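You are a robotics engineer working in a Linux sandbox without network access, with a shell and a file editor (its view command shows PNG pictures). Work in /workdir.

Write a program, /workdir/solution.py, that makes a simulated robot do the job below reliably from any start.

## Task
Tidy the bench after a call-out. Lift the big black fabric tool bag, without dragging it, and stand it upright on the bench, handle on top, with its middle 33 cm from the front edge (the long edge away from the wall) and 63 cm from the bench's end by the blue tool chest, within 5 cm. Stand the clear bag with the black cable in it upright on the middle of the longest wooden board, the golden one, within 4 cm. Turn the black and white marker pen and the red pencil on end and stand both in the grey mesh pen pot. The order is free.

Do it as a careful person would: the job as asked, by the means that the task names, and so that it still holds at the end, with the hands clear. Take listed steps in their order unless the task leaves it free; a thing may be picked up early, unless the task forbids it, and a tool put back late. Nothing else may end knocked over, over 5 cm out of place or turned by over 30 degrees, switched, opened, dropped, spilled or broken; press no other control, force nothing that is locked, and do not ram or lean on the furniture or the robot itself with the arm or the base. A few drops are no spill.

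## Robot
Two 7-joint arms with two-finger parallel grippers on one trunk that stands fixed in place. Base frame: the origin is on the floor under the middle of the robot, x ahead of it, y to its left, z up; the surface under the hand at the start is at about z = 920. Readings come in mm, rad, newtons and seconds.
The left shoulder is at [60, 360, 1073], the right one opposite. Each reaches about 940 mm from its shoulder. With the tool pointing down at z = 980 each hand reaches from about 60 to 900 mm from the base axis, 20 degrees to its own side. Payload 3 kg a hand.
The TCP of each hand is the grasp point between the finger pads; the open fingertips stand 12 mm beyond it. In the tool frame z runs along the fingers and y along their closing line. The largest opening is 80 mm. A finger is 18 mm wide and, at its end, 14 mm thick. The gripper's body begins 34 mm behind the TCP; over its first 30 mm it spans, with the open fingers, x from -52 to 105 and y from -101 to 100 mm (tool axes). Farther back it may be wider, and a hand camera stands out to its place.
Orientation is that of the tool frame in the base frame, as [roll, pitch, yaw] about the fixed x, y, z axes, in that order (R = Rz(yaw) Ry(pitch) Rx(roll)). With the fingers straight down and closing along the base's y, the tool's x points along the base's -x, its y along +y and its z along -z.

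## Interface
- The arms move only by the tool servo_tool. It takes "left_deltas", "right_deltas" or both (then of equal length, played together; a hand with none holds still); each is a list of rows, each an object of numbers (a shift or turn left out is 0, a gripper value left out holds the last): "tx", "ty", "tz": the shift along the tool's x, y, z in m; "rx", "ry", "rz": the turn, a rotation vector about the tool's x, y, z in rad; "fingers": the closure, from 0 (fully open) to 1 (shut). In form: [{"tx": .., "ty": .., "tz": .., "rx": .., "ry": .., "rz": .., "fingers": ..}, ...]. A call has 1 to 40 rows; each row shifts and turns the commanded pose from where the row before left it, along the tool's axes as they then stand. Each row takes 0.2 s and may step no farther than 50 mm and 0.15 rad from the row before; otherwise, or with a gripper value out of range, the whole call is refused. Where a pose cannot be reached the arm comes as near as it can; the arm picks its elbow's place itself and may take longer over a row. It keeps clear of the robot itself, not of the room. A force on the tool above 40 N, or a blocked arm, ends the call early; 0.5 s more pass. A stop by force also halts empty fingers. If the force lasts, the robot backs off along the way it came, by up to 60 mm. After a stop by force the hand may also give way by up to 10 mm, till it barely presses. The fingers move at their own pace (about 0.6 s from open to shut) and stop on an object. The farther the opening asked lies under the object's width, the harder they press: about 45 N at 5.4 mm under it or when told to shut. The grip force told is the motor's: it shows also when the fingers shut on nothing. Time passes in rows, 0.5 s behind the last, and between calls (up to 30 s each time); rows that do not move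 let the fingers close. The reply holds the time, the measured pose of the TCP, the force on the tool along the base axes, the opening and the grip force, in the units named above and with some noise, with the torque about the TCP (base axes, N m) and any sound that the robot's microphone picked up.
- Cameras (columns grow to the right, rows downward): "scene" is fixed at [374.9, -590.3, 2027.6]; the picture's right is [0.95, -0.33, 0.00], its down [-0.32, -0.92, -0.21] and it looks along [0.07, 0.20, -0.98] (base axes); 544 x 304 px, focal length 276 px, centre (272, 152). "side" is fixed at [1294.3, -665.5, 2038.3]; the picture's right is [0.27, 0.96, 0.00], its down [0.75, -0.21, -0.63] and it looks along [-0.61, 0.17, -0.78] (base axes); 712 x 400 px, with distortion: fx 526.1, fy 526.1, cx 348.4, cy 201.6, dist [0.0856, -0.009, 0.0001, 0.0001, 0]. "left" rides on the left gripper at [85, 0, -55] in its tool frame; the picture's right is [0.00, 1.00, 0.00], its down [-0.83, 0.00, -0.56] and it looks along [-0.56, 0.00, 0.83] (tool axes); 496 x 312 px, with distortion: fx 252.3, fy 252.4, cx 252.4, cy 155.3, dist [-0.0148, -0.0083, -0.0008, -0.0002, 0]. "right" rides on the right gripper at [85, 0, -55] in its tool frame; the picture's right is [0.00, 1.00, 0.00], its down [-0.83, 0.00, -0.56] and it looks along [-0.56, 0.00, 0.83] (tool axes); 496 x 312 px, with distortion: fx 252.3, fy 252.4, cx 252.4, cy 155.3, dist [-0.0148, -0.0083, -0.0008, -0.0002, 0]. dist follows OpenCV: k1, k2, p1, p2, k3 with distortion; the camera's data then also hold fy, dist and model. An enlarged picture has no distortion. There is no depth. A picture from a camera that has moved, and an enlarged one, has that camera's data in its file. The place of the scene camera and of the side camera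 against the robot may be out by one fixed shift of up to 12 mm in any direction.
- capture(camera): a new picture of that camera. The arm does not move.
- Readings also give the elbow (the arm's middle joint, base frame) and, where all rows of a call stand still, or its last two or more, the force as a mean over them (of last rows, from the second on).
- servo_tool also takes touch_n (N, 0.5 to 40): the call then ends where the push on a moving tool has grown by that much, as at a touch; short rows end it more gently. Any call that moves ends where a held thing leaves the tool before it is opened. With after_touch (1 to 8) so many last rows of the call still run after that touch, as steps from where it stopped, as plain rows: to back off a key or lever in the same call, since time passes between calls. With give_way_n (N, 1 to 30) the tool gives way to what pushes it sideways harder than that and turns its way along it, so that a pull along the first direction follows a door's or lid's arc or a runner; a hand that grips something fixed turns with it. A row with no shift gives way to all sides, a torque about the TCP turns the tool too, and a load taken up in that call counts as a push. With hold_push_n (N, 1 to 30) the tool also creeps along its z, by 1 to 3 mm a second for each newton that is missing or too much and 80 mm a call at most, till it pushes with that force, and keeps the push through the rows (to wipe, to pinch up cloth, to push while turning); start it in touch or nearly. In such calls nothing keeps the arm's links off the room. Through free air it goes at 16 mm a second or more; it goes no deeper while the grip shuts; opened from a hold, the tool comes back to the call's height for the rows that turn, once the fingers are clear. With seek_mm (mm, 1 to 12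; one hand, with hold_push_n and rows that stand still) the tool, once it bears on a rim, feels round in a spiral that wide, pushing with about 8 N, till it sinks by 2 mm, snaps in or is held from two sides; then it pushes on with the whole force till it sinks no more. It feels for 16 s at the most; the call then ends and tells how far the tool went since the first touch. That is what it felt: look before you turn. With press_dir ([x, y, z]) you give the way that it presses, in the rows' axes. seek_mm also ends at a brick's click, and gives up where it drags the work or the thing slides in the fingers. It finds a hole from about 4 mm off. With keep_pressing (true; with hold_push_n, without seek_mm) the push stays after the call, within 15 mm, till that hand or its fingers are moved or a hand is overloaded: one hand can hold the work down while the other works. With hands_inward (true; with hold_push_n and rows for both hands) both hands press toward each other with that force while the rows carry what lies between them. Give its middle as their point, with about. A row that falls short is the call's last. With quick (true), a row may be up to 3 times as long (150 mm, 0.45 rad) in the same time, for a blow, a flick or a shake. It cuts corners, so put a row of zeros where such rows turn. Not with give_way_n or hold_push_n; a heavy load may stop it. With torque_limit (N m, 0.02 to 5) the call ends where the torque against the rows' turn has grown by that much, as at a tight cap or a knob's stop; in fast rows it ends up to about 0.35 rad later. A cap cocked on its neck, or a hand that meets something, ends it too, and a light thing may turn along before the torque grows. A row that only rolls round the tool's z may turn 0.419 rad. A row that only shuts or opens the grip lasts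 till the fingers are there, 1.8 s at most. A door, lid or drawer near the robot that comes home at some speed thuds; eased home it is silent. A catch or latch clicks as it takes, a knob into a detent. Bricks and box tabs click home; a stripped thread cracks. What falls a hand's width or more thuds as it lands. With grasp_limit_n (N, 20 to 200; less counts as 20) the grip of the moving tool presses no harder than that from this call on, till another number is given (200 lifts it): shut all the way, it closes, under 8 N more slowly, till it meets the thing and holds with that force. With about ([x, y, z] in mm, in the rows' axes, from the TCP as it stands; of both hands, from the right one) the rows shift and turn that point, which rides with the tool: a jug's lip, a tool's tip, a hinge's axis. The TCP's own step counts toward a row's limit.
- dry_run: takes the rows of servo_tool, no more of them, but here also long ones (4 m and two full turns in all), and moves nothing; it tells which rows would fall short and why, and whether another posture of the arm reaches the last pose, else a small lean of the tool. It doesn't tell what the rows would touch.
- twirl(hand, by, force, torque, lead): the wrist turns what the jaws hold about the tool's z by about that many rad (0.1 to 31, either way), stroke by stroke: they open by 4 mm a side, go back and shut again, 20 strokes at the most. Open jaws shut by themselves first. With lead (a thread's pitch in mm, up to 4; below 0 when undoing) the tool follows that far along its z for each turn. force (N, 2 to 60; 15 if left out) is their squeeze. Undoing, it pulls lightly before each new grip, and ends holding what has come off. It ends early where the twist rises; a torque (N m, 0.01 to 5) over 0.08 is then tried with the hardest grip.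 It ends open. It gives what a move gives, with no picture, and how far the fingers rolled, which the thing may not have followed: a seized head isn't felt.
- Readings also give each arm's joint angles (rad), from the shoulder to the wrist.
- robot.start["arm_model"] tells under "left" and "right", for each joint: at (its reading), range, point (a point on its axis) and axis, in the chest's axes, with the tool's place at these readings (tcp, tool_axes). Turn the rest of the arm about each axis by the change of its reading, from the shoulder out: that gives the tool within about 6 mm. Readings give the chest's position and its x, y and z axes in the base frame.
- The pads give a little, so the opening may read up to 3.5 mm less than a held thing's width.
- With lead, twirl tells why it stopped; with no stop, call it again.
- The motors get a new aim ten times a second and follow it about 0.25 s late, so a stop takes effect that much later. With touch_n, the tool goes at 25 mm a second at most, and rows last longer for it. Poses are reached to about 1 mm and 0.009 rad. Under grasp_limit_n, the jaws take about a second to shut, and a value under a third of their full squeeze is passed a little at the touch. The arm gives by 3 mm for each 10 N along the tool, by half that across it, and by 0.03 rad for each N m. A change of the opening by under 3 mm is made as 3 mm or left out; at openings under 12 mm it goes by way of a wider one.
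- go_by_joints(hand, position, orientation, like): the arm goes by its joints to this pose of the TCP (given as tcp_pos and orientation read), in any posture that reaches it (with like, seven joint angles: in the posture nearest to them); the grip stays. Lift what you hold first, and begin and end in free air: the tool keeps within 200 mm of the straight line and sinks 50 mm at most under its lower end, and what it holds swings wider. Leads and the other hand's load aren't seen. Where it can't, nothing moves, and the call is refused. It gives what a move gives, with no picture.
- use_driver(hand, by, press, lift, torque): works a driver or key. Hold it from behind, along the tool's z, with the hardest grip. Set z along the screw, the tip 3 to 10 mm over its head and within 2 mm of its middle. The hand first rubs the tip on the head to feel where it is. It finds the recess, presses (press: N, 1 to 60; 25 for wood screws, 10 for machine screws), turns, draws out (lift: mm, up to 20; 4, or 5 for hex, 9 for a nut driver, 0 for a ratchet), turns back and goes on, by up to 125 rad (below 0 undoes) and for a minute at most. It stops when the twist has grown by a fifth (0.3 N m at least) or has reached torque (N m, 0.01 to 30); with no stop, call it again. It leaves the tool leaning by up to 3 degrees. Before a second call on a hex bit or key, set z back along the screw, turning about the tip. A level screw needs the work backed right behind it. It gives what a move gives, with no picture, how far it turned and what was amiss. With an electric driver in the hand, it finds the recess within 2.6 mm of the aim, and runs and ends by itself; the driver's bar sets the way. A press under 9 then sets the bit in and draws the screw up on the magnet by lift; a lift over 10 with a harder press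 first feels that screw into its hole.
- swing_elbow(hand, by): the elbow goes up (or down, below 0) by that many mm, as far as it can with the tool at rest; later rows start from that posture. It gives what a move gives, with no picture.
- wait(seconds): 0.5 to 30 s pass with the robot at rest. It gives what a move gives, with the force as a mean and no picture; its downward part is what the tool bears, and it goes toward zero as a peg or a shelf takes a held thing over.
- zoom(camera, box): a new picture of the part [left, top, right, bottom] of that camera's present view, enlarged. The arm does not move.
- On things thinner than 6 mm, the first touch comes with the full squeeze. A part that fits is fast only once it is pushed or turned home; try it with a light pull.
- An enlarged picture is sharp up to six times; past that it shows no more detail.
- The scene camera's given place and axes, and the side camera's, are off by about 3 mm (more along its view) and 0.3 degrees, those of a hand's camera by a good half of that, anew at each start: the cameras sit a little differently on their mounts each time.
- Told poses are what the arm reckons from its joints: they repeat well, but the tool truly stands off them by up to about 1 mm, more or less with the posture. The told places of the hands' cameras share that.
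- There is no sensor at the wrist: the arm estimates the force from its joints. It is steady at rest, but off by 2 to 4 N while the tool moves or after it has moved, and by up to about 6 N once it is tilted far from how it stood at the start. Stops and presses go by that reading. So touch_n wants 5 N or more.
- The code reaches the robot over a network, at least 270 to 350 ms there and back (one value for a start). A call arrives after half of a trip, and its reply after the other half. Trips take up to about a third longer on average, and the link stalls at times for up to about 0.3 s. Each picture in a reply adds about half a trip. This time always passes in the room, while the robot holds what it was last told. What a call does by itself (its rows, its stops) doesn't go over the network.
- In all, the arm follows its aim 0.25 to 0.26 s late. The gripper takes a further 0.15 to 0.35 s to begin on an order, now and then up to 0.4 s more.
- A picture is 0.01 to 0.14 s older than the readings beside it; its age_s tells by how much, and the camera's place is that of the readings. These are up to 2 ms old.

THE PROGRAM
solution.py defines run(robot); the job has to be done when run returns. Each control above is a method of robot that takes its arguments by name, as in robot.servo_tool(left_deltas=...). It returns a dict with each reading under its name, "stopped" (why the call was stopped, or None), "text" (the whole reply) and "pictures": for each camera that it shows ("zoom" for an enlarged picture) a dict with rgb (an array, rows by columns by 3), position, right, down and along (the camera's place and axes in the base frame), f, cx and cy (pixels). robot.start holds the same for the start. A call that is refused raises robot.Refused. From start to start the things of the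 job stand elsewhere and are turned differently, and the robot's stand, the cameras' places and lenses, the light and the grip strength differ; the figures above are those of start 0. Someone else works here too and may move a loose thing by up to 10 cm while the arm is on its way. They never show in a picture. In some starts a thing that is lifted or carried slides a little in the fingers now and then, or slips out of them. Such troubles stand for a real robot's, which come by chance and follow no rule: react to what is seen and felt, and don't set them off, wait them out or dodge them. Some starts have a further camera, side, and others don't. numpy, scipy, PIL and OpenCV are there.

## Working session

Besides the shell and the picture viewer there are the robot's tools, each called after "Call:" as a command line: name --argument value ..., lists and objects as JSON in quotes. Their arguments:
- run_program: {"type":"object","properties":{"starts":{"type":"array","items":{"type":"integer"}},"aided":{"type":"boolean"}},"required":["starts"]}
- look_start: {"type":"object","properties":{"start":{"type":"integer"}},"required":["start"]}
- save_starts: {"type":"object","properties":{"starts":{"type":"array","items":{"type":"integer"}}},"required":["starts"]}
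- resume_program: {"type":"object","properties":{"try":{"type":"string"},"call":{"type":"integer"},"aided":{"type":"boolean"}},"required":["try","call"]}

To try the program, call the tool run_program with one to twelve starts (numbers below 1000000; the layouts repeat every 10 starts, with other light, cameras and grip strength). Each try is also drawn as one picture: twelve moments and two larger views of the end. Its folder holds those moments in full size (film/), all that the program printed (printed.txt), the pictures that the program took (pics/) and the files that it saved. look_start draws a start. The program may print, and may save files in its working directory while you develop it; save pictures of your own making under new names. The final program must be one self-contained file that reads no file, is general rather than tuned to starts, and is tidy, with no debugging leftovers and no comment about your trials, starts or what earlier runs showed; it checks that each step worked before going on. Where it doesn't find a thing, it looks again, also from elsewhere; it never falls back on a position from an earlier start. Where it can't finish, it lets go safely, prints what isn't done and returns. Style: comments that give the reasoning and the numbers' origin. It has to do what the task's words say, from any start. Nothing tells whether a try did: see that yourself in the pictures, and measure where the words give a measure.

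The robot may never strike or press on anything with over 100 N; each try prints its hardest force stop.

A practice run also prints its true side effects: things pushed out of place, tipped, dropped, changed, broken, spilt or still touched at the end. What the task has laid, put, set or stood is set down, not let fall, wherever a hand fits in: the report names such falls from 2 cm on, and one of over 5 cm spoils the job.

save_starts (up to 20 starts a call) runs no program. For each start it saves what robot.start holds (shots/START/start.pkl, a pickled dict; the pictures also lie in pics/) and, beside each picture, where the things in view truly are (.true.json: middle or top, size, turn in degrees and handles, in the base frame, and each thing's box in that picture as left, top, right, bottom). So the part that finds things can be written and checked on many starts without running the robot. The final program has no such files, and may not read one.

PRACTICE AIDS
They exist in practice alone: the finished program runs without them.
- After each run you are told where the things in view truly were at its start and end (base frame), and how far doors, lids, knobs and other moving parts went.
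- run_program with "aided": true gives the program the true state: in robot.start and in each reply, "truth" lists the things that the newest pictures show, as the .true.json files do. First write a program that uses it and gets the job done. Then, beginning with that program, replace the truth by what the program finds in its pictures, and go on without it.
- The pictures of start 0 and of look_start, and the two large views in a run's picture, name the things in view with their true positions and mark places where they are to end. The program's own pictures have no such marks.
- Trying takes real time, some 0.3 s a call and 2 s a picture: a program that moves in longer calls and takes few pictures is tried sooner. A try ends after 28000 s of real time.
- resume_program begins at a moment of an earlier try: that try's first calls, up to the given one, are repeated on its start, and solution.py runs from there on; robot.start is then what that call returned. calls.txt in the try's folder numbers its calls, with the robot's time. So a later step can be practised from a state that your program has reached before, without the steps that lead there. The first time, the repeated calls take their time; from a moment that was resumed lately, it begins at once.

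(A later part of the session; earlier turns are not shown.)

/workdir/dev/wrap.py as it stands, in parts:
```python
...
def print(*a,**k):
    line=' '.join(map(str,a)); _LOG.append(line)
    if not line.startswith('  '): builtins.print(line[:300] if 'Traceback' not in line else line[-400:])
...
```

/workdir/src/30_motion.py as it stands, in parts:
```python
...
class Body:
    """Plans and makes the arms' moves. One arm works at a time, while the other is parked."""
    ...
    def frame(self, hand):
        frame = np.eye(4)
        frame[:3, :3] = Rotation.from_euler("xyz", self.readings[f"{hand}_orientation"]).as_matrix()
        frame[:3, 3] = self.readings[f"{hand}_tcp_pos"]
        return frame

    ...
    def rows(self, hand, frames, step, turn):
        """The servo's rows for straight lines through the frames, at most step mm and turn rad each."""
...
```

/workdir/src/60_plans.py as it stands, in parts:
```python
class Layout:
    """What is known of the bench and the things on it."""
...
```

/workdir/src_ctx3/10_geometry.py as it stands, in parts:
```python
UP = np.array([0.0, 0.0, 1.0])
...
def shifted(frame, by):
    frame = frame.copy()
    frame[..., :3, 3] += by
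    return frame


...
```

```bash
cd /workdir; cat src/70_job.py; cat dev/hooks.py dev/wrap.py
```

```text
class Job:
    """The four steps. Each is checked afterwards, and may be tried again from whatever state it has left."""

    def __init__(self, robot):
        self.layout = Layout()
        self.body = Body(robot, self.layout)
        self.eyes = Eyes(self.body, self.layout)
        self.unsure = set(LOOKS)        # the things that have to be looked at before their places are used

    # ---- what the steps share

    def make_sure(self, *names):
        for name in names:
            if name in self.unsure:
                self.eyes.locate(name)
                self.unsure.discard(name)

    def begin(self, plans, name):
        plan = self.body.begin(plans)
        if plan is None:
            raise Trouble(f"no way to handle the {name} was found")
        self.body.glide(plan.hand, plan.frames[:1])
        return plan

    def last_look(self, hand, name):
        """Checks that nobody has moved a thing since it was placed, and returns its place as seen now."""
        known, seen = self.layout.places[name], self.eyes.glance(hand, name)
        if seen is None or gap(seen.foot, known.foot) > 12 or abs(wrap(seen.yaw - known.yaw)) > 0.25:
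            raise Trouble(f"the {name} is no longer where it was seen")
        return seen

    def take(self, hand, name, least, most, force=200):
        """Shuts the fingers, and checks by their opening that they have the right thing."""
        width = self.body.grip(hand, 0, grasp_limit_n=force)
        if not least < width < most:
            raise Trouble(f"the fingers shut to {width:.0f} mm, which is not the {name}")
        self.body.holding = True
        return width

    def release(self, hand, opening, away):
        """Opens the fingers and draws them off towards the frame away, without taking anything along."""
        body = self.body
        body.holding, body.load[hand] = False, np.empty((0, 4))
        body.grip(hand, opening)
        for _ in range(5):
            start = body.frame(hand)
            if not body.feel(hand, [shifted(start, 35 * unit((away - start)[:3, 3]))], step=5, touch_n=8):
                body.feel(hand, [away], step=12)
                return
            # Something has caught on a finger: go back, give way to the side, and open wider.
            body.feel(hand, [shifted(start, 6 * unit(level(body.force(hand)) + 1e-6))], step=3)
            body.grip(hand, min(body.opening(hand) + 12, FULL_OPENING))
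        raise Caught(f"the {hand} hand is caught")

    # ---- the tool bag

    def move_bag(self):
        body = self.body
        self.make_sure("bag")
        plan = self.begin(bag_plans(body, self.layout), "bag")
        hand, (hover, hold, *lifting, midway, over, _, standing, away) = plan.hand, plan.frames
        body.grip(hand, BAG_OPENING)
        self.last_look(hand, "bag")
        tare = body.force(hand)
        try:
            body.glide(hand, [shifted(hold, -35 * hold[:3, 2])], step=10, touch_n=10)
            body.glide(hand, [hold], step=4, touch_n=10)
            self.take(hand, "bag's handle", HANDLE_THICKNESS - 5, HANDLE_THICKNESS + 5)
            body.glide(hand, lifting, step=4, turn=0.03)
            weight = body.weigh(hand) + tare[2]
            if abs(weight - BAG_WEIGHT) > 9:
                raise Trouble(f"the hand bears {weight:.0f} N, which is not the hanging bag")
            body.glide(hand, [midway, over], step=8, turn=0.04)
            self.layout.places["bag"] = plan.detail
        finally:
            with suppress(Trouble):
                if body.holding and body.force(hand)[2] - tare[2] < -12:
                    self.stand_bag(hand, np.linalg.inv(lifting[-1]) @ hold, tare)
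            frame = body.frame(hand)
            self.release(hand, BAG_OPENING + 10, shifted(frame, -70 * frame[:3, 2]))

    def stand_bag(self, hand, untipping, tare):
        """Sets the hanging bag down: on to its low edge, and then over on that edge till it stands flat.

        untipping turns the tool from how it carries the bag to how it holds it standing. The bag is soft,
        so the way is felt: the hand keeps half of the weight, and yields to the side.
        """
        body = self.body
        standing = body.frame(hand) @ untipping
        out = unit(level(standing[:3, 1])) * np.sign(body.frame(hand)[2, 1])
        body.feel(hand, [shifted(body.frame(hand), -(BAG_CLEARANCE + 25) * UP)], step=1.4, touch_n=5)
        touched = body.frame(hand)[:3, 3]
        for _ in range(16):
            frame, force = body.frame(hand), body.force(hand) - tare
            height = frame[2, 3] - BENCH_Z
            flat = height < HANDLE[2] + 2 or (height < HANDLE[2] + 14 and force @ out < -4.5)
            if flat or (frame[:3, 3] - touched) @ out > 100:
                break
            # The handle goes round the edge, which is 295 mm from it.
            ahead = unit(height * out - np.sqrt(max(295 ** 2 - height ** 2, 90 ** 2)) * UP)
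            step = (8 * ahead + np.clip(0.2 * (force[2] + BAG_WEIGHT / 2), -3, 3) * UP
                    + np.clip(0.5 * force @ out, -3, 3) * out)
            frame[:3, :3] = between(frame, standing, np.inf, 0.03)[0][:3, :3]
            if body.feel(hand, [shifted(frame, step)], step=4):
                break
        for _ in range(6):
            force = body.force(hand) - tare
            if -force[2] < 3 and abs(force @ out) < 4:
                break
            body.feel(hand, [shifted(body.frame(hand), 0.2 * force[2] * UP + 0.3 * (force @ out) * out)], step=2)

    # ---- the pouch

    def move_pouch(self):
        body, layout = self.body, self.layout
        self.make_sure("board", "pouch")
        plan = self.begin(pouch_plans(body, layout), "pouch")
        hand, (hover, near, hold, lifted, midway, over, down, away) = plan.hand, plan.frames
        goal, grasp = plan.detail
        self.last_look(hand, "pouch")
        passed = []
        try:
            body.glide(hand, [near], step=12, touch_n=8)
            self.last_look(hand, "pouch")
            body.glide(hand, [hold], step=4, touch_n=6)
            # A harder grip squeezes the wedge out of the fingers.
            width = self.take(hand, "pouch", 55, 76, force=20)
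            for frame in [lifted] + between(lifted, midway, 60, 0.4) + between(midway, over, 60, 0.4):
                # It narrows by 0.6 mm for each mm that it slides down, and the hand rises by as much.
                passed.append(shifted(frame, np.clip((width - body.opening(hand)) / 0.6, 0, 25) * UP))
                body.glide(hand, passed[-1:], step=10, turn=0.05)
            layout.places["pouch"] = Place(goal.foot + (POUCH_CLEARANCE - BOARD_HEIGHT) * UP, goal.yaw)
            board = self.eyes.glance(hand, "board")
            if board and gap(board.foot, layout.places["board"].foot) > 30:
                raise Trouble("the board is no longer where it was seen")
            passed, hold = [], down
        finally:
            # After trouble on the way it goes back to where it came from.
            with suppress(Trouble):
                if body.holding:
                    body.feel(hand, passed[::-1], step=10, turn=0.05)
                    body.feel(hand, [shifted(hold, -6 * UP)], step=1.5, touch_n=5)
            frame = body.frame(hand)
            layout.places["pouch"] = Place(layout.ground("pouch", (frame @ np.linalg.inv(grasp))[:3, 3]), goal.yaw)
            self.release(hand, FULL_OPENING, shifted(frame, -90 * frame[:3, 2]))

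    # ---- the pens

    def pot_pen(self, name):
        body, layout = self.body, self.layout
        self.make_sure("pot", name)
        plan = self.begin(pen_plans(body, layout, name), name)
        hand, (end, grasp) = plan.hand, plan.detail
        body.grip(hand, PEN_OPENING[name])
        try:
            for height, step in ((35, 15), (0, 2.5)):
                lying = layout.places[name] = self.last_look(hand, name)
                hover, hold, lifted = pen_pick_path(Place(lying.foot, lying.yaw + end * np.pi), grasp)
                if body.feel(hand, [shifted(hold, height * UP)], step=step, touch_n=8) and body.frame(hand)[2, 3] > hold[2, 3] + 4:
                    raise Trouble(f"the hand met something above the {name}")
            self.take(hand, name, *PEN_WIDTH[name])
            grasp = np.linalg.inv(Place(lying.foot, lying.yaw + end * np.pi).frame) @ body.frame(hand)
            body.glide(hand, [lifted], step=12)
        except Trouble:
            self.release(hand, PEN_OPENING[name], shifted(body.frame(hand), 120 * UP))
            raise
        del layout.places[name]
        picked = body.posture(hand)
        try:
            self.stand_pen(hand, name, grasp, end)
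        except Trouble:
            # It is laid back where it came from.
            with suppress(Trouble):
                if body.holding and body.travel(hand, picked):
                    body.feel(hand, [lifted, shifted(hold, 35 * UP)], step=12, touch_n=8)
                    body.feel(hand, [hold], step=2.5, touch_n=8)
            layout.places[name] = Place(layout.ground(name, body.frame(hand)[:3, 3]), lying.yaw)
            self.release(hand, PEN_OPENING[name], shifted(body.frame(hand), 100 * UP))
            raise

    def stand_pen(self, hand, name, grasp, end):
        """Stands the held pen in the pot."""
        body, layout = self.body, self.layout
        length, radius = PENS[name]
        doubted = False
        for _ in range(4):
            axis = carried(np.linalg.inv(grasp), np.linspace((-length / 2, 0, radius), (length / 2, 0, radius), 8))
            body.load[hand] = np.column_stack([axis, np.full(len(axis), radius + 5)])
            plan = self.begin(pen_stand_plans(body, layout, name, hand, grasp), name)
            print('  pen in hand', *np.round(np.hstack(pen_in_hand(name, body.frame(hand), upright(np.zeros(3), end * np.pi) @ grasp, self.eyes.picture(hand))[1:]), 2))
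            known, pot = layout.places["pot"], self.eyes.glance(hand, "pot")
            if pot is None:
                raise Trouble("the pot is no longer where it was seen")
            layout.put("pot", pot)
            if gap(pot.foot, known.foot) > 15:
                continue
            look, above, inside, away, up = shifted(plan.frames, pot.foot - known.foot)
            # With the fingers 180 mm above the bench the camera has the pot in view once more.
            half_in = shifted(inside, (BENCH_Z + 180 - inside[2, 3]) * UP)
            body.glide(hand, [above], step=15, turn=0.07)
            stopped = body.feel(hand, [half_in], step=5, touch_n=6)
            seen = pot if doubted else self.eyes.glance(hand, "pot")
            doubted = True
            if not stopped and seen and gap(seen.foot, pot.foot) < 20:
                body.feel(hand, [shifted(inside, 14 * UP)], step=5, touch_n=6)
                body.feel(hand, [shifted(inside, -10 * UP)], step=1.5, touch_n=5)
                if body.frame(hand)[2, 3] < inside[2, 3] + 18 and body.opening(hand) > PEN_WIDTH[name][0]:
                    layout.potted[name] = tuple(carried(body.frame(hand), axis[[-1, 0]]))
                    self.release(hand, PEN_OPENING[name], away)
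                    body.feel(hand, [up])
                    return
            body.glide(hand, [above], step=10)
        raise Trouble(f"the {name} does not go into the pot")

    # ---- the whole job

    def undone(self):
        """What is left to do, going by the last looks."""
        places, bench = self.layout.places, self.layout.bench
        done = set(self.layout.potted) - self.unsure
        if "bag" not in self.unsure and gap(places["bag"].foot, bench.point(BAG_FROM_FRONT, BAG_FROM_END)) < BAG_TOLERANCE - 8:
            done.add("bag")
        if not {"pouch", "board"} & self.unsure and gap(places["pouch"].foot, places["board"].foot) < POUCH_TOLERANCE - 8:
            done.add("pouch")
        return [name for name in ("bag", "pouch", *PENS) if name not in done]

    def attempt(self, action, *arguments):
        try:
            action(*arguments)
        except (Trouble, self.body.robot.Refused) as trouble:
            print(f"Trouble: {trouble}")

    def look_over(self, *names):
        """Looks at these things anew."""
        self.unsure.update(names)
        for name in names:
            self.attempt(self.make_sure, name)

    def step(self, name):
        self.attempt({"bag": self.move_bag, "pouch": self.move_pouch}.get(name, lambda: self.pot_pen(name)))
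        for hand in HANDS:
            if self.body.opening(hand) < FULL_OPENING - 4:
                self.body.grip(hand, FULL_OPENING)
        self.eyes.overview = []
        involved = {"bag": ["bag"], "pouch": ["board", "pouch"]}.get(name, [name] if name in self.layout.potted else ["pot", name])
        self.look_over(*involved)

    def run(self):
        for _ in range(3):
            if self.layout.bench is None:
                self.attempt(self.eyes.find_bench)
        self.look_over(*LOOKS)
        for name in ("bag", "pouch", *PENS) * 3:
            if name in self.undone():
                self.step(name)
        for hand in HANDS:
            self.attempt(self.body.park, hand)
        print("Not done:", self.undone())


def run(robot):
    Job(robot).run()
def _err(job_robot,name,place):
    t=job_robot.T.get(name)
    if t is None or place is None: return 'none'
    look=LOOKS[name]; e=np.linalg.inv(upright(np.array(t['centre'][:2]+[920.]),np.radians(t['yaw'])))@np.append(place.foot,1)
    return f"{e[0]:.0f},{e[1]:.0f},{np.degrees(wrap(place.yaw-np.radians(t['yaw']),look.period)) if look.period else 0:.0f}° s{place.score:.2f}"
def _hook(cls,meth,after=None,tag=None):
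    old=getattr(cls,meth)
    def new(self,*a,**k):
        spy=self.body.robot
        if tag: spy.tag=tag(*a)
        r=old(self,*a,**k)
        if after: after(self,spy,r,*a)
        return r
    setattr(cls,meth,new)
_last={}
_search=search
def search(look,views,area):
    r=_search(look,views,area); _last['r']=r; return r
def _ex(self,spy,r,name,guess,*a):
    f=self.layout.places[name] if r else (_last['r'] or [None])[0]
    print(f"  c{spy.n} examine {name} guess[{_err(spy,name,guess)}] -> {'ok' if r else 'NO'} [{_err(spy,name,f)}] n={len(r or [])}")
_hook(Eyes,'examine',_ex,lambda n,*a:'examine '+n)
_hook(Eyes,'glance',lambda s,spy,r,h,n:print(f"  c{spy.n} glance {n} [{_err(spy,n,r)}]"),lambda h,n:'glance '+n)
_hook(Eyes,'survey',lambda s,spy,r:print(f"  c{spy.n} survey"),lambda:'survey')
_hook(Eyes,'sweep',lambda s,spy,r:print(f"  c{spy.n} sweep"),lambda:'sweep')
def _fb(self,spy,r):
    b=spy.T.get('bench wing top')
    if b: 
        g=np.array(b['top'])-155*heading(np.radians(b['yaw']+90)); print(f"  c{spy.n} bench goal error {gap(self.layout.bench.point(330,630),g):.0f}")
_hook(Eyes,'find_bench',_fb)
_pip=pen_in_pot
def pen_in_pot(name,pot,views):
    r=_pip(name,pot,views); t=_SPY[0].T.get(name)
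    print(f"  pen_in_pot {name} s{r[1]:.2f}", t and f"err {np.round((r[0][0]+r[0][1])/2-t['centre'])} true off {gap(t['centre'],pot.foot):.0f}"); return r
_hook(Job,'take',lambda s,spy,r,h,n,*a:print(f"  c{spy.n} take {n} {h} w={r} F={s.body.readings[h+'_gripper_force']}"))
_begin=Job.begin
def _b(self,plans,name):
    p=_begin(self,plans,name); print(f"  c{self.body.robot.n} begin {name} {p.hand} merit {p.merit:.2f} t={self.body.readings['t']:.0f}"); return p
Job.begin=_b
import pickle, time, traceback, builtins
_LOG=[]
def print(*a,**k):
    line=' '.join(map(str,a)); _LOG.append(line)
    if not line.startswith('  '): builtins.print(line[:300] if 'Traceback' not in line else line[-400:])
_NAMES={'packed tool bag':'bag','bagged cable':'pouch','oak sign board':'board','pen pot':'pot','marker pen':'marker','pencil':'pencil'}
class Spy:
    """Dev only: logs truth changes and picture metadata."""
    def __init__(s, robot):
        s.r=robot; s.start=robot.start; s.Refused=robot.Refused; s.T={}; s.n=0; s.tag='start'; s.pics=[]; s.rd=robot.start; s.calls=[]; s.last={}; s.touch=False; s.rel={}
        s.note(robot.start,'start')
    def note(s, rep, what):
        t=rep.get('truth') or []; t=t['things'] if isinstance(t,dict) else t
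        for k in t: s.T[_NAMES.get(k['name'],k['name'])]=k
        if 'left_tcp_pos' in rep: s.rd=rep
        for n,k in s.T.items():
            if 'centre' not in k or n=='pine offcut': continue
            v=np.array(k['centre']); o=s.last.get(n)
            if o is not None and (np.linalg.norm(v-o[0])>4 or abs(k.get('tilt',0)-o[2])>4):
                d=min(np.linalg.norm(np.array(s.rd[h+'_tcp_pos'])-v) for h in HANDS)
                held=any(s.rd[h+'_gripper_force']>5 and s.rd[h+'_width']>2 and np.linalg.norm(np.array(s.rd[h+'_tcp_pos'])-v)<160 for h in HANDS)
                if not held and not (n=='bag' and d<140): print(f"  ~ call {s.n} {what}: {n} moved {np.round(v-o[0])} to {k['centre']} yaw {o[1]}->{k.get('yaw')} tilt {k.get('tilt')} hand dist {d:.0f} t={s.rd['t']}")
            for h in HANDS:
                tcp=np.array(s.rd[h+'_tcp_pos'])
                if 'left_tcp_pos' in rep and n in ('pouch','marker','pencil'):
                    if s.rd[h+'_gripper_force']>5 and s.rd[h+'_width']>2 and np.linalg.norm(tcp-v)<130 and n==('pouch' if s.rd[h+'_width']>40 else 'marker' if s.rd[h+'_width']>12 else 'pencil'):
                        rel=Rotation.from_euler('xyz',s.rd[h+'_orientation']).inv().apply(v-tcp); o2=s.rel.get((h,n))
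                        if o2 is not None and np.linalg.norm(rel-o2)>3.5: print(f"  ~ call {s.n} {n} in hand {o2.round()} -> {rel.round()} w {s.rd[h+'_width']}")
                        if o2 is None or np.linalg.norm(rel-o2)>3.5: s.rel[h,n]=rel
                    else: s.rel.pop((h,n),None)
            s.last[n]=(v,k.get('yaw'),k.get('tilt',0))
        rd={k:v for k,v in s.rd.items() if k not in('pictures','truth','text','arm_model')}
        s.calls.append((s.n,what,rep.get('stopped'),rd,dict(s.T)))
        for c,p in (rep.get('pictures') or {}).items():
            s.pics.append(dict(call=s.n,camera=c,tag=s.tag,meta={k:v for k,v in p.items() if k!='rgb'},png=cv2.imencode('.png',p['rgb'])[1],truth=dict(s.T),readings=rd))
        if rep.get('stopped') and not s.touch: print(f"  ! call {s.n} {what} stopped: {rep['stopped'][:110]}")
        elif rep.get('stopped') and 'held' in rep['stopped']: print(f"  ! call {s.n} {what} stopped: {rep['stopped'][:110]}")
        txt=rep.get('text','')
        for w in ('thud','sound','click','heard'):
            if w in txt.lower() and what!='start': print(f"  ! call {s.n} text:",[l for l in txt.split('\n') if w in l.lower()]); break
    def __getattr__(s, name):
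        f=getattr(s.r,name)
        def g(**kw):
            s.touch='touch_n' in kw
            try: rep=f(**kw)
            except s.Refused as e: print('  ! refused',name,e,kw if name=='go_by_joints' else ''); raise
            if name=='go_by_joints' and np.abs(np.array(rep[kw['hand']+'_joint angles'])-kw['like']).max()>0.45: print('  ! posture differs',np.round(kw['like'],2),rep[kw['hand']+'_joint angles'])
            s.n+=1; s.note(rep,name+(' '+kw['camera'] if 'camera' in kw else '')); return rep
        return g
_SPY=[]
_run=run
def run(robot):
    spy=Spy(robot); _SPY.append(spy); t0=time.time()
    try: _run(spy)
    except Exception: print(traceback.format_exc())
    finally:
        pickle.dump(dict(pics=spy.pics,calls=spy.calls,start={k:v for k,v in robot.start.items() if k not in('pictures',)}),open('log.pkl','wb'))
        T=spy.T; open('full.txt','w').write('\n'.join(_LOG)+'\n')
        if 'bench wing top' in T:
            b=T['bench wing top']; ex=heading(np.radians(b['yaw']+90)); g=np.array(b['top'])-155*ex
            print('END bag off',round(gap(T['bag']['centre'],g)),'tilt',T['bag']['tilt'],'| pouch off',round(gap(T['pouch']['centre'],T['board']['centre'])),'tilt',T['pouch']['tilt'],T['pouch']['foot_top_z'],
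                  *[f"| {n} off {gap(T[n]['centre'],T['pot']['centre']):.0f} tilt {T[n]['tilt']} z {T[n]['foot_top_z']}" for n in PENS],'| calls',spy.n,'pics',len(spy.pics),'t',spy.rd['t'],'real',round(time.time()-t0))
```

View /workdir/v/a.png

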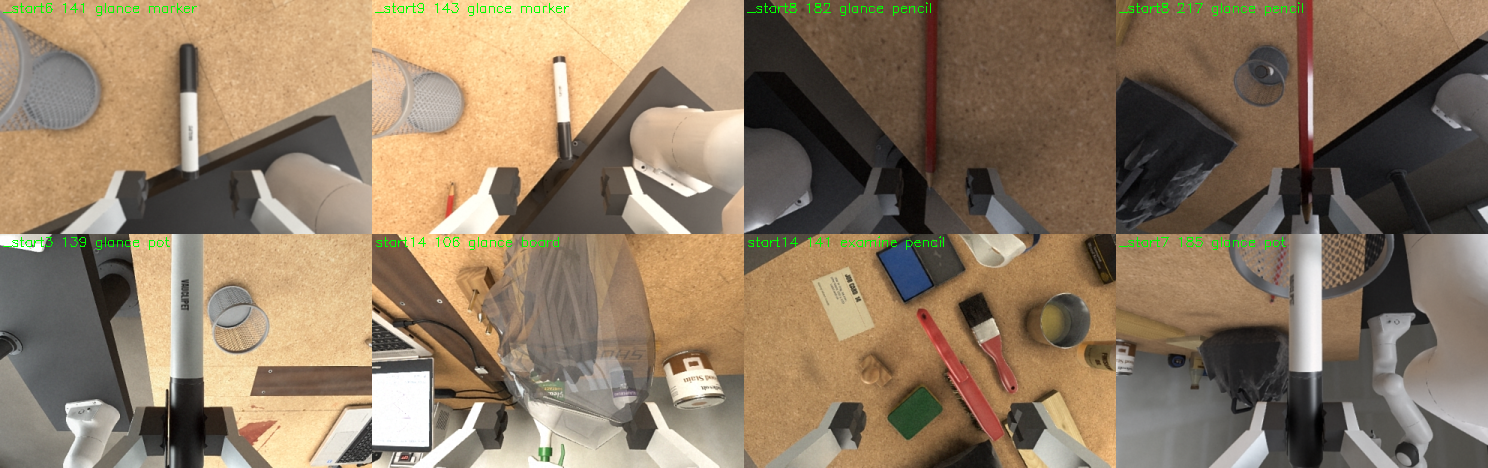

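```bash
cd /workdir; cat lg.py lv.py exp.py offline.py ds.py | head -220; ls runs | tail -30; ls dev
```

```text
import pickle,sys,numpy as np
L=pickle.load(open(f'runs/{sys.argv[1]}/log.pkl','rb')); a,b=int(sys.argv[2]),int(sys.argv[3]); h=sys.argv[4]; names=sys.argv[5:]
for n,w,st,rd,T in L['calls']:
    if a<=n<=b:
        print(n,w,rd['t'],rd[h+'_tcp_pos'],np.round(np.degrees(rd[h+'_orientation'])),'F',rd[h+'_force'],'T',rd[h+'_wrist_torque'],'w',rd[h+'_width'],rd[h+'_gripper_force'],*[(T[k].get('centre'),T[k].get('yaw'),T[k].get('tilt'),T[k].get('foot_top_z')) for k in names if k in T],'STOP' if st else '')
"""lv.py run cols width gamma sel...   (sel: call number, a-b range, or tag substring)"""
import pickle,sys,numpy as np,cv2
def pics(run):
    L=pickle.load(open(f'/workdir/runs/{run}/log.pkl','rb'))
    for p in L['pics']: p['rgb']=cv2.imdecode(p['png'],1)
    return L['pics']
def tile(ims,cols,w,out='/workdir/v/a.png'):
    R=[]
    for a,label in ims:
        a=cv2.resize(np.ascontiguousarray(a),(w,int(a.shape[0]*w/a.shape[1])),interpolation=cv2.INTER_AREA if w<a.shape[1] else cv2.INTER_CUBIC)
        if a.ndim==2: a=np.dstack([a]*3)
        cv2.putText(a,label,(3,12),0,0.45,(0,255,0),1); R.append(a)
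    h=max(a.shape[0] for a in R); rows=-(-len(R)//cols); W=np.zeros((rows*h,cols*w,3),np.uint8)
    for i,a in enumerate(R): W[i//cols*h:i//cols*h+a.shape[0],i%cols*w:(i%cols+1)*w]=a
    cv2.imwrite(out,W[...,::-1])
if __name__=='__main__':
    ims=[]
    for run in sys.argv[1].split(','):
      for p in pics(run):
        for s in sys.argv[5:]:
            if s[0].isdigit():
                a,*b=map(int,s.split('-')); ok=a<=p['call']<=(b[0] if b else a)
            else: ok=s in p['tag']
            if ok: ims.append(((255*(p['rgb']/255.)**float(sys.argv[4])).astype(np.uint8),f"{run[-7:]} {p['call']} {p['camera']} {p['tag']}")); break
    tile(ims,int(sys.argv[2]),int(sys.argv[3]))
"""exp.py file : builds solution.py from the truth build with Job.run replaced by the experiment in file"""
import sys,subprocess
subprocess.run(['python','build.py',sys.argv[2] if len(sys.argv)>2 else 'truth'])
s=open('solution.py').read()
s=s.replace("_run=run\n",open(sys.argv[1]).read()+"\n_run=experiment\n"); open('solution.py','w').write(s); compile(s,'s','exec')
import pickle,time,glob,sys
from geo import load,benchframe
exec(''.join(open(f).read()+'\n\n' for f in sorted(glob.glob('/workdir/src/*.py'))))
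NAMES={'packed tool bag':'bag','bagged cable':'pouch','oak sign board':'board','pen pot':'pot','marker pen':'marker','pencil':'pencil'}
class Fake:
    class Refused(Exception): pass
    def __init__(s,d): s.start=dict(d)
def true_layout(T):
    L=Layout(); c,ex,ey=benchframe(T)
    L.bench=Bench(np.append(c-485*ex+630*ey,920.),np.append(ex,0),-np.append(ey,0))
    for k,n in NAMES.items(): L.places[n]=Place(np.array(T[k]['centre'][:2]+[920.]),np.radians(T[k]['yaw']))
    return L
def parked(b):
    for h,sg in zip(HANDS,(1,-1)):
        a=b.arms[h]; q,ok=a.solve(b.posture(h)[None],pose([170,sg*640,1400],-UP,-heading(sg*1.0))[None],40,0.2)
        b.readings[h+'_joint angles']=q[0]
"""dev dataset helpers"""
import pickle,glob,numpy as np,cv2,time,sys
exec(''.join(open(f).read()+'\n\n' for f in sorted(glob.glob('/workdir/src/*.py'))))
from lv import pics,tile
RUNS=['006_start1','007_start0','007_start11','007_start2','007_start3','007_start4','007_start5']
NEW=['012_start%d'%k for k in (10,12,13,14,15,16,17,18,19,6,7,8)]
def view(p):
    d=dict(p['meta'],rgb=p['rgb']); v=View(d,p['readings'][p['camera']+'_width'] if p['camera'] in HANDS else None); v.p=p; return v
def tplace(p,n):
    t=p['truth'][n]; return Place(np.array(t['centre'][:2]+[float(t['foot_top_z'][0]) if n=='pouch' else 920.]),np.radians(t['yaw']))
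def draw(v,parts,frame,im=None,col=(0,255,0),s=1):
    im=cv2.resize(v.p['rgb'],None,fx=s,fy=s,interpolation=cv2.INTER_CUBIC) if im is None else im
    for part in parts:
        px,_=v.project(carried(frame,part.corners)); cv2.polylines(im,[cv2.convexHull(((px+.5)*s-.5).round().astype(np.int32))],True,col,1)
    return im
007_start4
007_start5
008_start0
009_start0
010_start11
011_start11
012_start10
012_start12
012_start13
012_start14
012_start15
012_start16
012_start17
012_start18
012_start19
012_start6
012_start7
012_start8
013_start1
013_start4
014_start0
014_start11
014_start14
014_start2
014_start3
014_start5
014_start6
014_start7
014_start8
014_start9
eyes_truth.py
hooks.py
wrap.py
x0.py
x1.py
x2.py
x3.py
x4.py
x5.py
```

```bash
cd /workdir; sed -n 1,200p runs/014_start6/full.txt | grep -n "marker" | head -30; python lg.py 014_start6 134 146 left marker; tail -n +130 runs/014_start6/calls.txt | head -20 | cut -c1-200; cat build.py; cat dev/x5.py | head -30
```

```text
7:  c52 examine marker guess[0,-1,2° s0.43] -> ok [0,1,-2° s0.45] n=1
20:  c137 begin marker left merit 0.94 t=314
21:  c139 glance marker [-0,1,-1° s0.57]
22:  c141 glance marker [1,1,-2° s0.58]
23:Trouble: the fingers shut to 0 mm, which is not the marker
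25:  c154 examine marker guess[1,1,-2° s0.58] -> ok [-1,2,-3° s0.47] n=1
37:  c186 begin marker left merit 0.86 t=426
38:  c188 glance marker [-0,1,-2° s0.57]
39:  c190 glance marker [1,1,-2° s0.58]
40:Trouble: the fingers shut to 0 mm, which is not the marker
42:  c203 examine marker guess[1,1,-2° s0.58] -> ok [-1,2,-2° s0.49] n=1
43:  c206 begin marker left merit 0.84 t=475
44:  c208 glance marker [-0,1,-2° s0.59]
45:  c210 glance marker [0,1,-2° s0.58]
46:Trouble: the fingers shut to 0 mm, which is not the marker
48:  c223 examine marker guess[0,1,-2° s0.58] -> ok [-1,2,-2° s0.49] n=1
49:Not done: ['marker']
134 go_by_joints 308.8 [363.4, -178.5, 1242.7] [151.  -8.  48.] F [2.9, 0.5, -1.6] T [0.01, 0.3, -0.08] w 79.5 0.1 ([283.0, -219.0, 929.0], -22.0, 0, [920.0, 938.0]) 
135 go_by_joints 311.2 [241.3, -199.3, 1246.7] [-180.  -35.  -24.] F [1.1, -0.1, 0.8] T [0.07, 0.37, -0.1] w 79.5 0.1 ([283.0, -219.0, 929.0], -22.0, 0, [920.0, 938.0]) 
136 go_by_joints 312.9 [240.7, -199.6, 1086.3] [-180.  -35.  -24.] F [2.3, 1.6, 1.3] T [-0.06, 0.45, -0.05] w 79.5 0.0 ([283.0, -219.0, 929.0], -22.0, 0, [920.0, 938.0]) 
137 servo_tool 313.9 [241.1, -199.4, 1086.2] [-180.  -35.  -25.] F [2.3, 2.0, 2.3] T [-0.12, 0.38, -0.06] w 79.5 0.1 ([283.0, -219.0, 929.0], -22.0, 0, [920.0, 938.0]) 
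138 servo_tool 316.4 [241.2, -199.3, 1086.2] [-180.  -35.  -25.] F [2.3, 2.0, 2.2] T [-0.12, 0.39, -0.08] w 44.4 0.1 ([283.0, -219.0, 929.0], -22.0, 0, [920.0, 938.0]) 
139 capture left 316.4 [241.2, -199.3, 1086.2] [-180.  -35.  -25.] F [2.3, 2.0, 2.2] T [-0.12, 0.39, -0.08] w 44.4 0.1 ([283.0, -219.0, 929.0], -22.0, 0, [920.0, 938.0]) 
140 servo_tool 322.7 [240.7, -199.0, 1031.2] [180. -35. -24.] F [0.4, 0.3, -2.4] T [-0.17, 0.05, -0.01] w 44.4 0.0 ([283.0, -219.0, 929.0], -22.0, 0, [920.0, 938.0]) 
141 capture left 322.7 [240.7, -199.0, 1031.2] [180. -35. -24.] F [0.4, 0.3, -2.4] T [-0.17, 0.05, -0.01] w 44.4 0.0 ([283.0, -219.0, 929.0], -22.0, 0, [920.0, 938.0]) 
142 servo_tool 334.3 [240.7, -199.0, 1031.2] [180. -35. -24.] F [0.5, 0.3, -2.4] T [-0.15, 0.03, -0.02] w 44.4 0.0 ([283.0, -219.0, 929.0], -22.0, 0, [920.0, 938.0]) 
143 servo_tool 336.5 [240.7, -199.0, 1031.2] [180. -35. -24.] F [0.5, 0.4, -2.5] T [-0.17, 0.03, -0.01] w 0.0 27.6 ([283.0, -219.0, 929.0], -22.0, 0, [920.0, 938.0]) 
144 servo_tool 338.2 [240.7, -199.0, 1031.2] [180. -35. -24.] F [0.5, 0.4, -2.4] T [-0.19, 0.05, -0.02] w 43.8 0.1 ([283.0, -219.0, 929.0], -22.0, 0, [920.0, 938.0]) 
145 servo_tool 340.5 [240.9, -198.9, 1066.3] [180. -35. -24.] F [0.8, 1.1, -0.6] T [-0.19, 0.06, 0.05] w 43.8 0.0 ([283.0, -219.0, 929.0], -22.0, 0, [920.0, 938.0]) 
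146 servo_tool 342.9 [240.7, -199.1, 1150.9] [180. -35. -24.] F [-0.3, 1.8, -0.5] T [-0.24, 0.04, -0.25] w 43.8 0.2 ([283.0, -219.0, 929.0], -22.0, 0, [920.0, 938.0]) 
130 296.4 s go_by_joints
131 296.8 s capture
132 304.1 s go_by_joints
133 306.5 s go_by_joints
134 308.8 s go_by_joints
135 311.2 s go_by_joints
136 312.9 s go_by_joints
137 313.9 s servo_tool
138 316.4 s servo_tool
139 316.7 s capture
140 322.7 s servo_tool
141 323.0 s capture
142 334.3 s servo_tool
143 336.5 s servo_tool
144 338.2 s servo_tool
145 340.5 s servo_tool
146 342.9 s servo_tool
147 344.6 s servo_tool
148 346.4 s go_by_joints
149 348.1 s go_by_joints
"""build.py final | spy | truth"""
import sys,glob
mode=sys.argv[1]; parts=[]
for f in sorted(glob.glob('/workdir/src/*.py')):
    if mode=='truth' and f.split('/')[-1][0] in '45': continue
    if mode=='truth' and '70_job' in f: parts.append(open('/workdir/dev/eyes_truth.py').read())
    if mode=='truth' and '68_' in f: continue
    parts.append(open(f).read())
if mode=='spy': parts.append(open('/workdir/dev/hooks.py').read())
if mode!='final': parts.append(open('/workdir/dev/wrap.py').read())
text='\n\n\n'.join(p.strip('\n') for p in parts)+'\n'
text=text.replace('Rotation\n\n\nHANDS','Rotation\n\nHANDS')
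open('/workdir/solution.py','w').write(text); compile(text,'solution.py','exec'); print(len(text.split('\n')),'lines')
def experiment(robot):
    job=Job(robot); body=job.body; L=job.layout; e=job.eyes
    for hand in sorted(HANDS, key=lambda h: -abs(body.frame(h)[1, 3])): e.park(hand)
    for c in ('scene','side'):
        if c in robot.start['pictures']: e.snap(c,'survey')
    for hand in HANDS:
        e.snap(hand,'survey')
        for a in (25,-25):
            body.begin(fan_plans(body,hand,np.radians(a)),e.blocks()); e.snap(hand,'survey')
        e.park(hand)
    b = robot.T['bench wing top']; a = np.radians(b['yaw'] + 90); ex = heading(a); ey = np.cross(UP, ex)
    L.bench = Bench(np.array(b['top']) - 485 * ex + 630 * ey, ex, -ey)
    for n in ('bag', 'pouch', 'board', 'pot', 'marker', 'pencil'): e.sync(n)
    def look(tag,target,side,tilt,dist):
        plans=view_plans(body,L,HANDS,target,[(0.0,side)],np.radians(tilt),dist)
        if not plans or plans[0].merit<0.2: return False
        try:
            e.park(other_hand(plans[0].hand)); plan=body.begin([p for p in plans if p.hand==plans[0].hand],e.blocks())
        except Trouble as t: print('T',t); return False
        e.snap(plan.hand,tag); return True
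    for tilt,dist in ((25,520),(38,620),(50,780),(58,900)):
        if look('corner',L.bench.point(150,60),bearing(L.bench.along),tilt,dist): print('corner',tilt); break
    rng=np.random.default_rng(int(abs(robot.start['pictures']['scene']['position'][0])*10))
    for name,h,n,views in (('bag',130,6,((50,420),(35,430))),('pouch',100,8,((40,310),(28,330),(50,330)))):
        off=rng.uniform(0,6.3); done=0
        for k in range(n):
            tilt,dist=views[k%len(views)]
            done+=look('orbit '+name,L.places[name].foot+h*UP,off+k*2*np.pi/n,tilt,dist)
        print(name,done)
```

```bash
cd /workdir; cat > dev/x6.py <<'EOF'
def experiment(robot):
    L=Layout(); body=Body(robot,L); h='left'
    f=body.frame(h)
    for fr,step in (([shifted(f,-150*UP),f],25),([shifted(f,-150*UP),f],500),([shifted(f,-40*UP),f],25),([shifted(f,[60,0,0]),shifted(f,[60,0,-150])],500),([shifted(f,[900,0,0])],200)):
        t=time.time()
        r=robot.dry_run(left_deltas=body.rows(h,fr,step,0.3))
        builtins.print({k:v for k,v in r.items() if k not in('pictures','truth')}, time.time()-t)
    r=robot.servo_tool(left_deltas=body.rows(h,[shifted(f,-150*UP)],25,0.3)); builtins.print(r['text'], r['stopped'])
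    builtins.print(robot.start.get('arm_model') is not None, list(robot.start))
EOF
python exp.py dev/x6.py spy
```

```text
1697 lines
```

Call:
resume_program --try "014_start6" --call 139

```text
start 6: the program ran to its end; ended at 320 s after 6 calls; force stops 0; side effects: none; picture: runs/015_start6/film.png
truly, at the start (base frame, mm): packed tool bag middle [502.0, 156.0, 1042.0], turned -94.0 degrees; bench wing top top [720.0, 380.0, 920.0], turned -90.0 degrees; bagged cable middle [597.0, -109.0, 1020.0], turned -104.0 degrees; oak sign board middle [834.0, 100.0, 929.0], turned -84.0 degrees; marker pen middle [283.0, -219.0, 929.0], turned -22.0 degrees; pen pot middle [358.0, -103.0, 969.0], turned 146.0 degrees; pencil middle [307.0, 189.0, 924.0], turned 70.0 degrees; spare collet middle [710.0, -180.0, 929.0], turned -90.0 degrees
truly, at the end (base frame, mm): packed tool bag middle [547.0, 369.0, 1042.0], turned -90.0 degrees; bench wing top top [720.0, 380.0, 920.0], turned -90.0 degrees; bagged cable middle [835.0, 102.0, 1038.0], turned -44.0 degrees; oak sign board middle [834.0, 100.0, 929.0], turned -85.0 degrees; marker pen middle [283.0, -219.0, 929.0], turned -22.0 degrees; pen pot middle [358.0, -103.0, 969.0], turned 146.0 degrees; pencil middle [307.0, 189.0, 924.0], turned 70.0 degrees
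truly, parts that move: spray bottle trigger turns from 0 (shut) to 20 (open) degrees: -0 at the start, -0 to -0 on the way, -0 at the end
0 mm and 0.0 rad; another posture of the arm reaches the last pose)', 'left hand would fall short': 'row 3, 4, 5, 6 (row 3: the arm would meet the other arm; short by 16.0 mm and 0.0 rad; another posture of the arm reaches the last pose)'} 0.6574745178222656
{'stopped': None, 'text': 'left hand would fall short: row 1, 2 (row 1: the arm would meet the other arm; short by 91.0 mm and 0.0 rad; another posture of the arm reaches the last pose)', 'left hand would fall short': 'row 1, 2 (row 1: the arm would meet the other arm; short by 91.0 mm and 0.0 rad; another posture of the arm reaches the last pose)'} 0.48473072052001953
{'stopped': None, 'text': 'every row is in reach', 'every row is in reach': ''} 0.27269768714904785
{'stopped': None, 'text': 'every row is in reach', 'every row is in reach': ''} 0.33301806449890137
{'stopped': None, 'text': 'left hand would fall short: row 3, 4, 5 (row 3: the arm is stretched; short by 22.0 mm and 0.0 rad; no clear posture reaches the last pose from here)', 'left hand would fall short': 'row 3, 4, 5 (row 3: the arm is stretched; short by 22.0 mm and 0.0 rad; no clear posture reaches the last pose from here)'} 1.0971968173980713
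t: 320.3
left_tcp_pos: [241.4, -198.7, 1026.7]
left_orientation: [-3.14, -0.604, -0.428]
left_force: [1.2, 0.4, 0.9]
left_wrist_torque: [-0.11, 0.28, -0.11]
left_width: 44.4
left_gripper_force: 0.0
left_joint angles: [0.916, 0.056, 0.412, 2.231, -0.878, 0.648, -1.583]
left_elbow: [90.0, 266.1, 1384.1]
left hand out of reach, approached as far as the arm can: row 3 (row 3: the arm would meet the other arm; short by 16.0 mm and 0.0 rad)
right_tcp_pos: [164.2, -744.3, 1380.7]
right_orientation: [-3.141, -0.173, 1.833]
right_force: [-1.3, -0.8, 0.5]
right_wrist_torque: [-0.01, -0.05, -0.09]
right_width: 80.0
right_gripper_force: 0.1
right_joint angles: [-0.133, -0.407, -0.822, 1.463, -0.26, 2.11, 0.304]
right_elbow: [-20.1, -409.9, 1386.1]
left joints allow a turn about the tool's z of: [0.0, -2.269]
chest position: [-0.0, -0.0, 1072.9]
chest axes: [[1.0, 0.0, -0.0001], [0.0, 1.0, 0.0001], [0.0001, -0.0001, 1.0]] None
True ['stopped', 'text', 't', 'left_tcp_pos', 'left_orientation', 'left_force', 'left_wrist_torque', 'left_width', 'left_gripper_force', 'left_joint angles', 'left_elbow', 'right_tcp_pos', 'right_orientation', 'right_force', 'right_wrist_torque', 'right_width', 'right_gripper_force', 'right_joint angles', 'right_elbow', 'chest position', 'chest axes', 'taken', 'pictures', 'arm_model']
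```

```bash
cd /workdir; python lg.py 014_start8 181 188 left pencil | cut -c1-220;  python lg.py 014_start8 181 188 right pencil | cut -c1-220 | head -3; grep -h "take" runs/01[34]_start*/full.txt | awk '{print $3,$4,$5,$6,$7}' | sort | uniq -c | sort -k2 | awk '{printf "%s; ",$0}' | tr -s ' '; echo; for r in 013_start4 014_start3 014_start7 014_start14; do echo == $r; grep -E "take|slipped|in hand \[|left the tool|Trouble" runs/$r/full.txt | cut -c1-150; done
```

```text
181 servo_tool 414.3 [163.0, 744.6, 1380.5] [ 180.  -10. -105.] F [-0.1, -0.1, 0.0] T [-0.02, 0.0, 0.01] w 79.9 0.1 ([390.0, 307.0, 924.0], -129.0, 0, [920.0, 928.0]) 
182 capture right 414.3 [163.0, 744.6, 1380.5] [ 180.  -10. -105.] F [-0.1, -0.1, 0.0] T [-0.02, 0.0, 0.01] w 79.9 0.1 ([390.0, 307.0, 924.0], -129.0, 0, [920.0, 928.0]) 
183 servo_tool 419.2 [163.0, 744.5, 1380.5] [ 180.  -10. -105.] F [0.3, -0.2, 0.1] T [0.03, 0.05, 0.02] w 79.9 0.0 ([390.0, 307.0, 924.0], -129.0, 0, [920.0, 928.0]) 
184 servo_tool 420.5 [163.0, 744.5, 1380.5] [ 180.  -10. -105.] F [0.3, 0.4, -0.3] T [-0.02, 0.05, -0.02] w 79.9 0.0 ([391.0, 307.0, 924.0], -128.0, 1, [920.0, 928.0]) STOP
185 servo_tool 422.0 [163.0, 744.5, 1380.5] [ 180.  -10. -105.] F [0.2, 0.4, -0.3] T [-0.03, 0.05, -0.02] w 79.9 0.0 ([391.0, 307.0, 924.0], -128.0, 0, [920.0, 928.0]) 
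186 servo_tool 424.5 [163.1, 744.5, 1380.5] [ 180.  -10. -105.] F [0.2, 0.1, -0.5] T [-0.01, 0.02, -0.01] w 79.9 0.0 ([391.0, 307.0, 924.0], -128.0, 0, [920.0, 928.0]) 
187 servo_tool 427.0 [163.1, 744.6, 1380.4] [ 180.  -10. -105.] F [0.2, -1.1, -0.8] T [0.08, 0.09, -0.04] w 79.9 0.1 ([391.0, 307.0, 924.0], -128.0, 0, [920.0, 928.0]) 
188 servo_tool 428.9 [163.0, 744.5, 1380.5] [ 180.  -10. -105.] F [0.1, -1.2, -0.8] T [0.09, 0.08, -0.04] w 79.9 0.0 ([391.0, 307.0, 924.0], -128.0, 0, [920.0, 928.0]) 
181 servo_tool 414.3 [353.5, 257.2, 970.5] [-180.  -22.   52.] F [-3.1, 0.5, 3.7] T [-0.19, -0.12, 0.08] w 35.0 0.1 ([390.0, 307.0, 924.0], -129.0, 0, [920.0, 928.0]) 
182 capture right 414.3 [353.5, 257.2, 970.5] [-180.  -22.   52.] F [-3.1, 0.5, 3.7] T [-0.19, -0.12, 0.08] w 35.0 0.1 ([390.0, 307.0, 924.0], -129.0, 0, [920.0, 928.0]) 
183 servo_tool 419.2 [351.8, 258.7, 934.8] [180. -22.  51.] F [-1.8, 0.4, 3.0] T [-0.3, -0.15, -0.07] w 35.0 0.0 ([390.0, 307.0, 924.0], -129.0, 0, [920.0, 928.0]) 
 1 bag's handle left w=10.8 F=39.1; 1 bag's handle left w=11.0 F=39.8; 1 bag's handle left w=11.5 F=39.9; 1 bag's handle left w=11.7 F=32.1; 1 bag's handle left w=11.8 F=22.5; 1 bag's handle left w=11.9 F=39.0; 1 bag's handle left w=12.3 F=29.7; 1 bag's handle left w=12.6 F=26.9; 1 bag's handle right w=11.1 F=45.0; 1 bag's handle right w=11.5 F=24.8; 1 bag's handle right w=11.8 F=24.6; 1 marker left w=15.3 F=30.1 ; 1 marker left w=16.0 F=32.0 ; 1 marker left w=16.2 F=27.5 ; 1 marker left w=17.1 F=22.8 ; 1 marker left w=19.2 F=38.8 ; 1 marker left w=19.3 F=30.2 ; 1 marker right w=15.8 F=45.4 ; 1 marker right w=17.9 F=25.4 ; 1 marker right w=19.2 F=24.9 ; 1 marker right w=19.2 F=40.3 ; 1 pencil left w=5.8 F=39.6 ; 1 pencil left w=5.9 F=32.2 ; 1 pencil right w=5.2 F=40.1 ; 1 pencil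 right w=5.4 F=45.3 ; 1 pencil right w=5.5 F=29.8 ; 1 pencil right w=5.6 F=38.9 ; 1 pencil right w=6.0 F=27.3 ; 1 pencil right w=6.0 F=38.8 ; 1 pencil right w=6.1 F=25.3 ; 1 pouch left w=64.4 F=17.8 ; 1 pouch left w=64.7 F=17.5 ; 1 pouch left w=64.7 F=18.0 ; 1 pouch left w=64.7 F=18.4 ; 1 pouch left w=65.0 F=17.9 ; 1 pouch left w=65.1 F=17.0 ; 1 pouch left w=65.1 F=17.8 ; 1 pouch right w=64.3 F=19.1 ; 1 pouch right w=64.5 F=16.4 ; 1 pouch right w=65.0 F=17.4 ; 1 pouch right w=65.2 F=16.4 ; 1 pouch right w=65.3 F=19.0 ; 1 pouch right w=65.9 F=18.1 ; 
== 013_start4
== 014_start3
  c59 take bag's handle left w=12.3 F=29.7
  c98 take pouch left w=65.1 F=17.8
  c134 take marker left w=19.3 F=30.2
  ! call 140 servo_tool stopped: stopped in row 5 (left hand): the held thing left the tool; the commanded pose is now the measured one
Trouble: it has slipped out of the fingers
  c164 take pencil right w=5.5 F=29.8
  c195 take marker left w=15.3 F=30.1
  ! call 196 servo_tool stopped: stopped in row 7 (left hand): the held thing left the tool; the commanded pose is now the measured one
Trouble: it has slipped out of the fingers
Trouble: no way to handle the marker was found
== 014_start7
  c61 take bag's handle right w=11.8 F=24.6
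Trouble: stopped in row 14 (right hand): the force on the tool passed its limit at 40 N (the readings are from after the stop); the commanded pose is 
Trouble: no way to handle the pouch was found
  c98 take marker right w=19.2 F=24.9
  ! call 99 servo_tool stopped: stopped in row 11 (right hand): the held thing left the tool; the commanded pose is now the measured one
Trouble: it has slipped out of the fingers
Trouble: no way to handle the pencil was found
  c122 take bag's handle right w=11.5 F=24.8
  ! call 127 servo_tool stopped: stopped in row 3 (right hand): the held thing left the tool; the commanded pose is now the measured one
  c148 take pouch right w=65.9 F=18.1
  ! call 151 servo_tool stopped: stopped in row 5 (right hand): the held thing left the tool; the commanded pose is now the measured one
Trouble: it has slipped out of the fingers
  c176 take marker right w=17.9 F=25.4
  c214 take pencil right w=6.1 F=25.3
  c242 take pouch right w=65.3 F=19.0
  ~ call 246 pouch in hand [-1.  1. 91.] -> [-1.  0. 97.] w 61.4
== 014_start14
  c63 take bag's handle left w=11.8 F=22.5
  c98 take pouch left w=64.7 F=18.4
  ! call 108 servo_tool stopped: stopped in row 6 (left hand): the held thing left the tool; the commanded pose is now the measured one
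Trouble: the board is no longer where it was seen
Trouble: no way to handle the marker was found
Trouble: no way to handle the pencil was found
  c151 take pouch left w=65.0 F=17.9
Trouble: the board is no longer where it was seen
  c187 take marker left w=17.1 F=22.8
  ! call 188 servo_tool stopped: stopped in row 13 (left hand): the held thing left the tool; the commanded pose is now the measured one
Trouble: it has slipped out of the fingers
Trouble: no way to handle the pencil was found
  c219 take pouch left w=64.4 F=17.8
Trouble: the board is no longer where it was seen
Trouble: no way to handle the marker was found
Trouble: no way to handle the pencil was foundgrep: runs/013_start4/full.txt: No such file or directory
```

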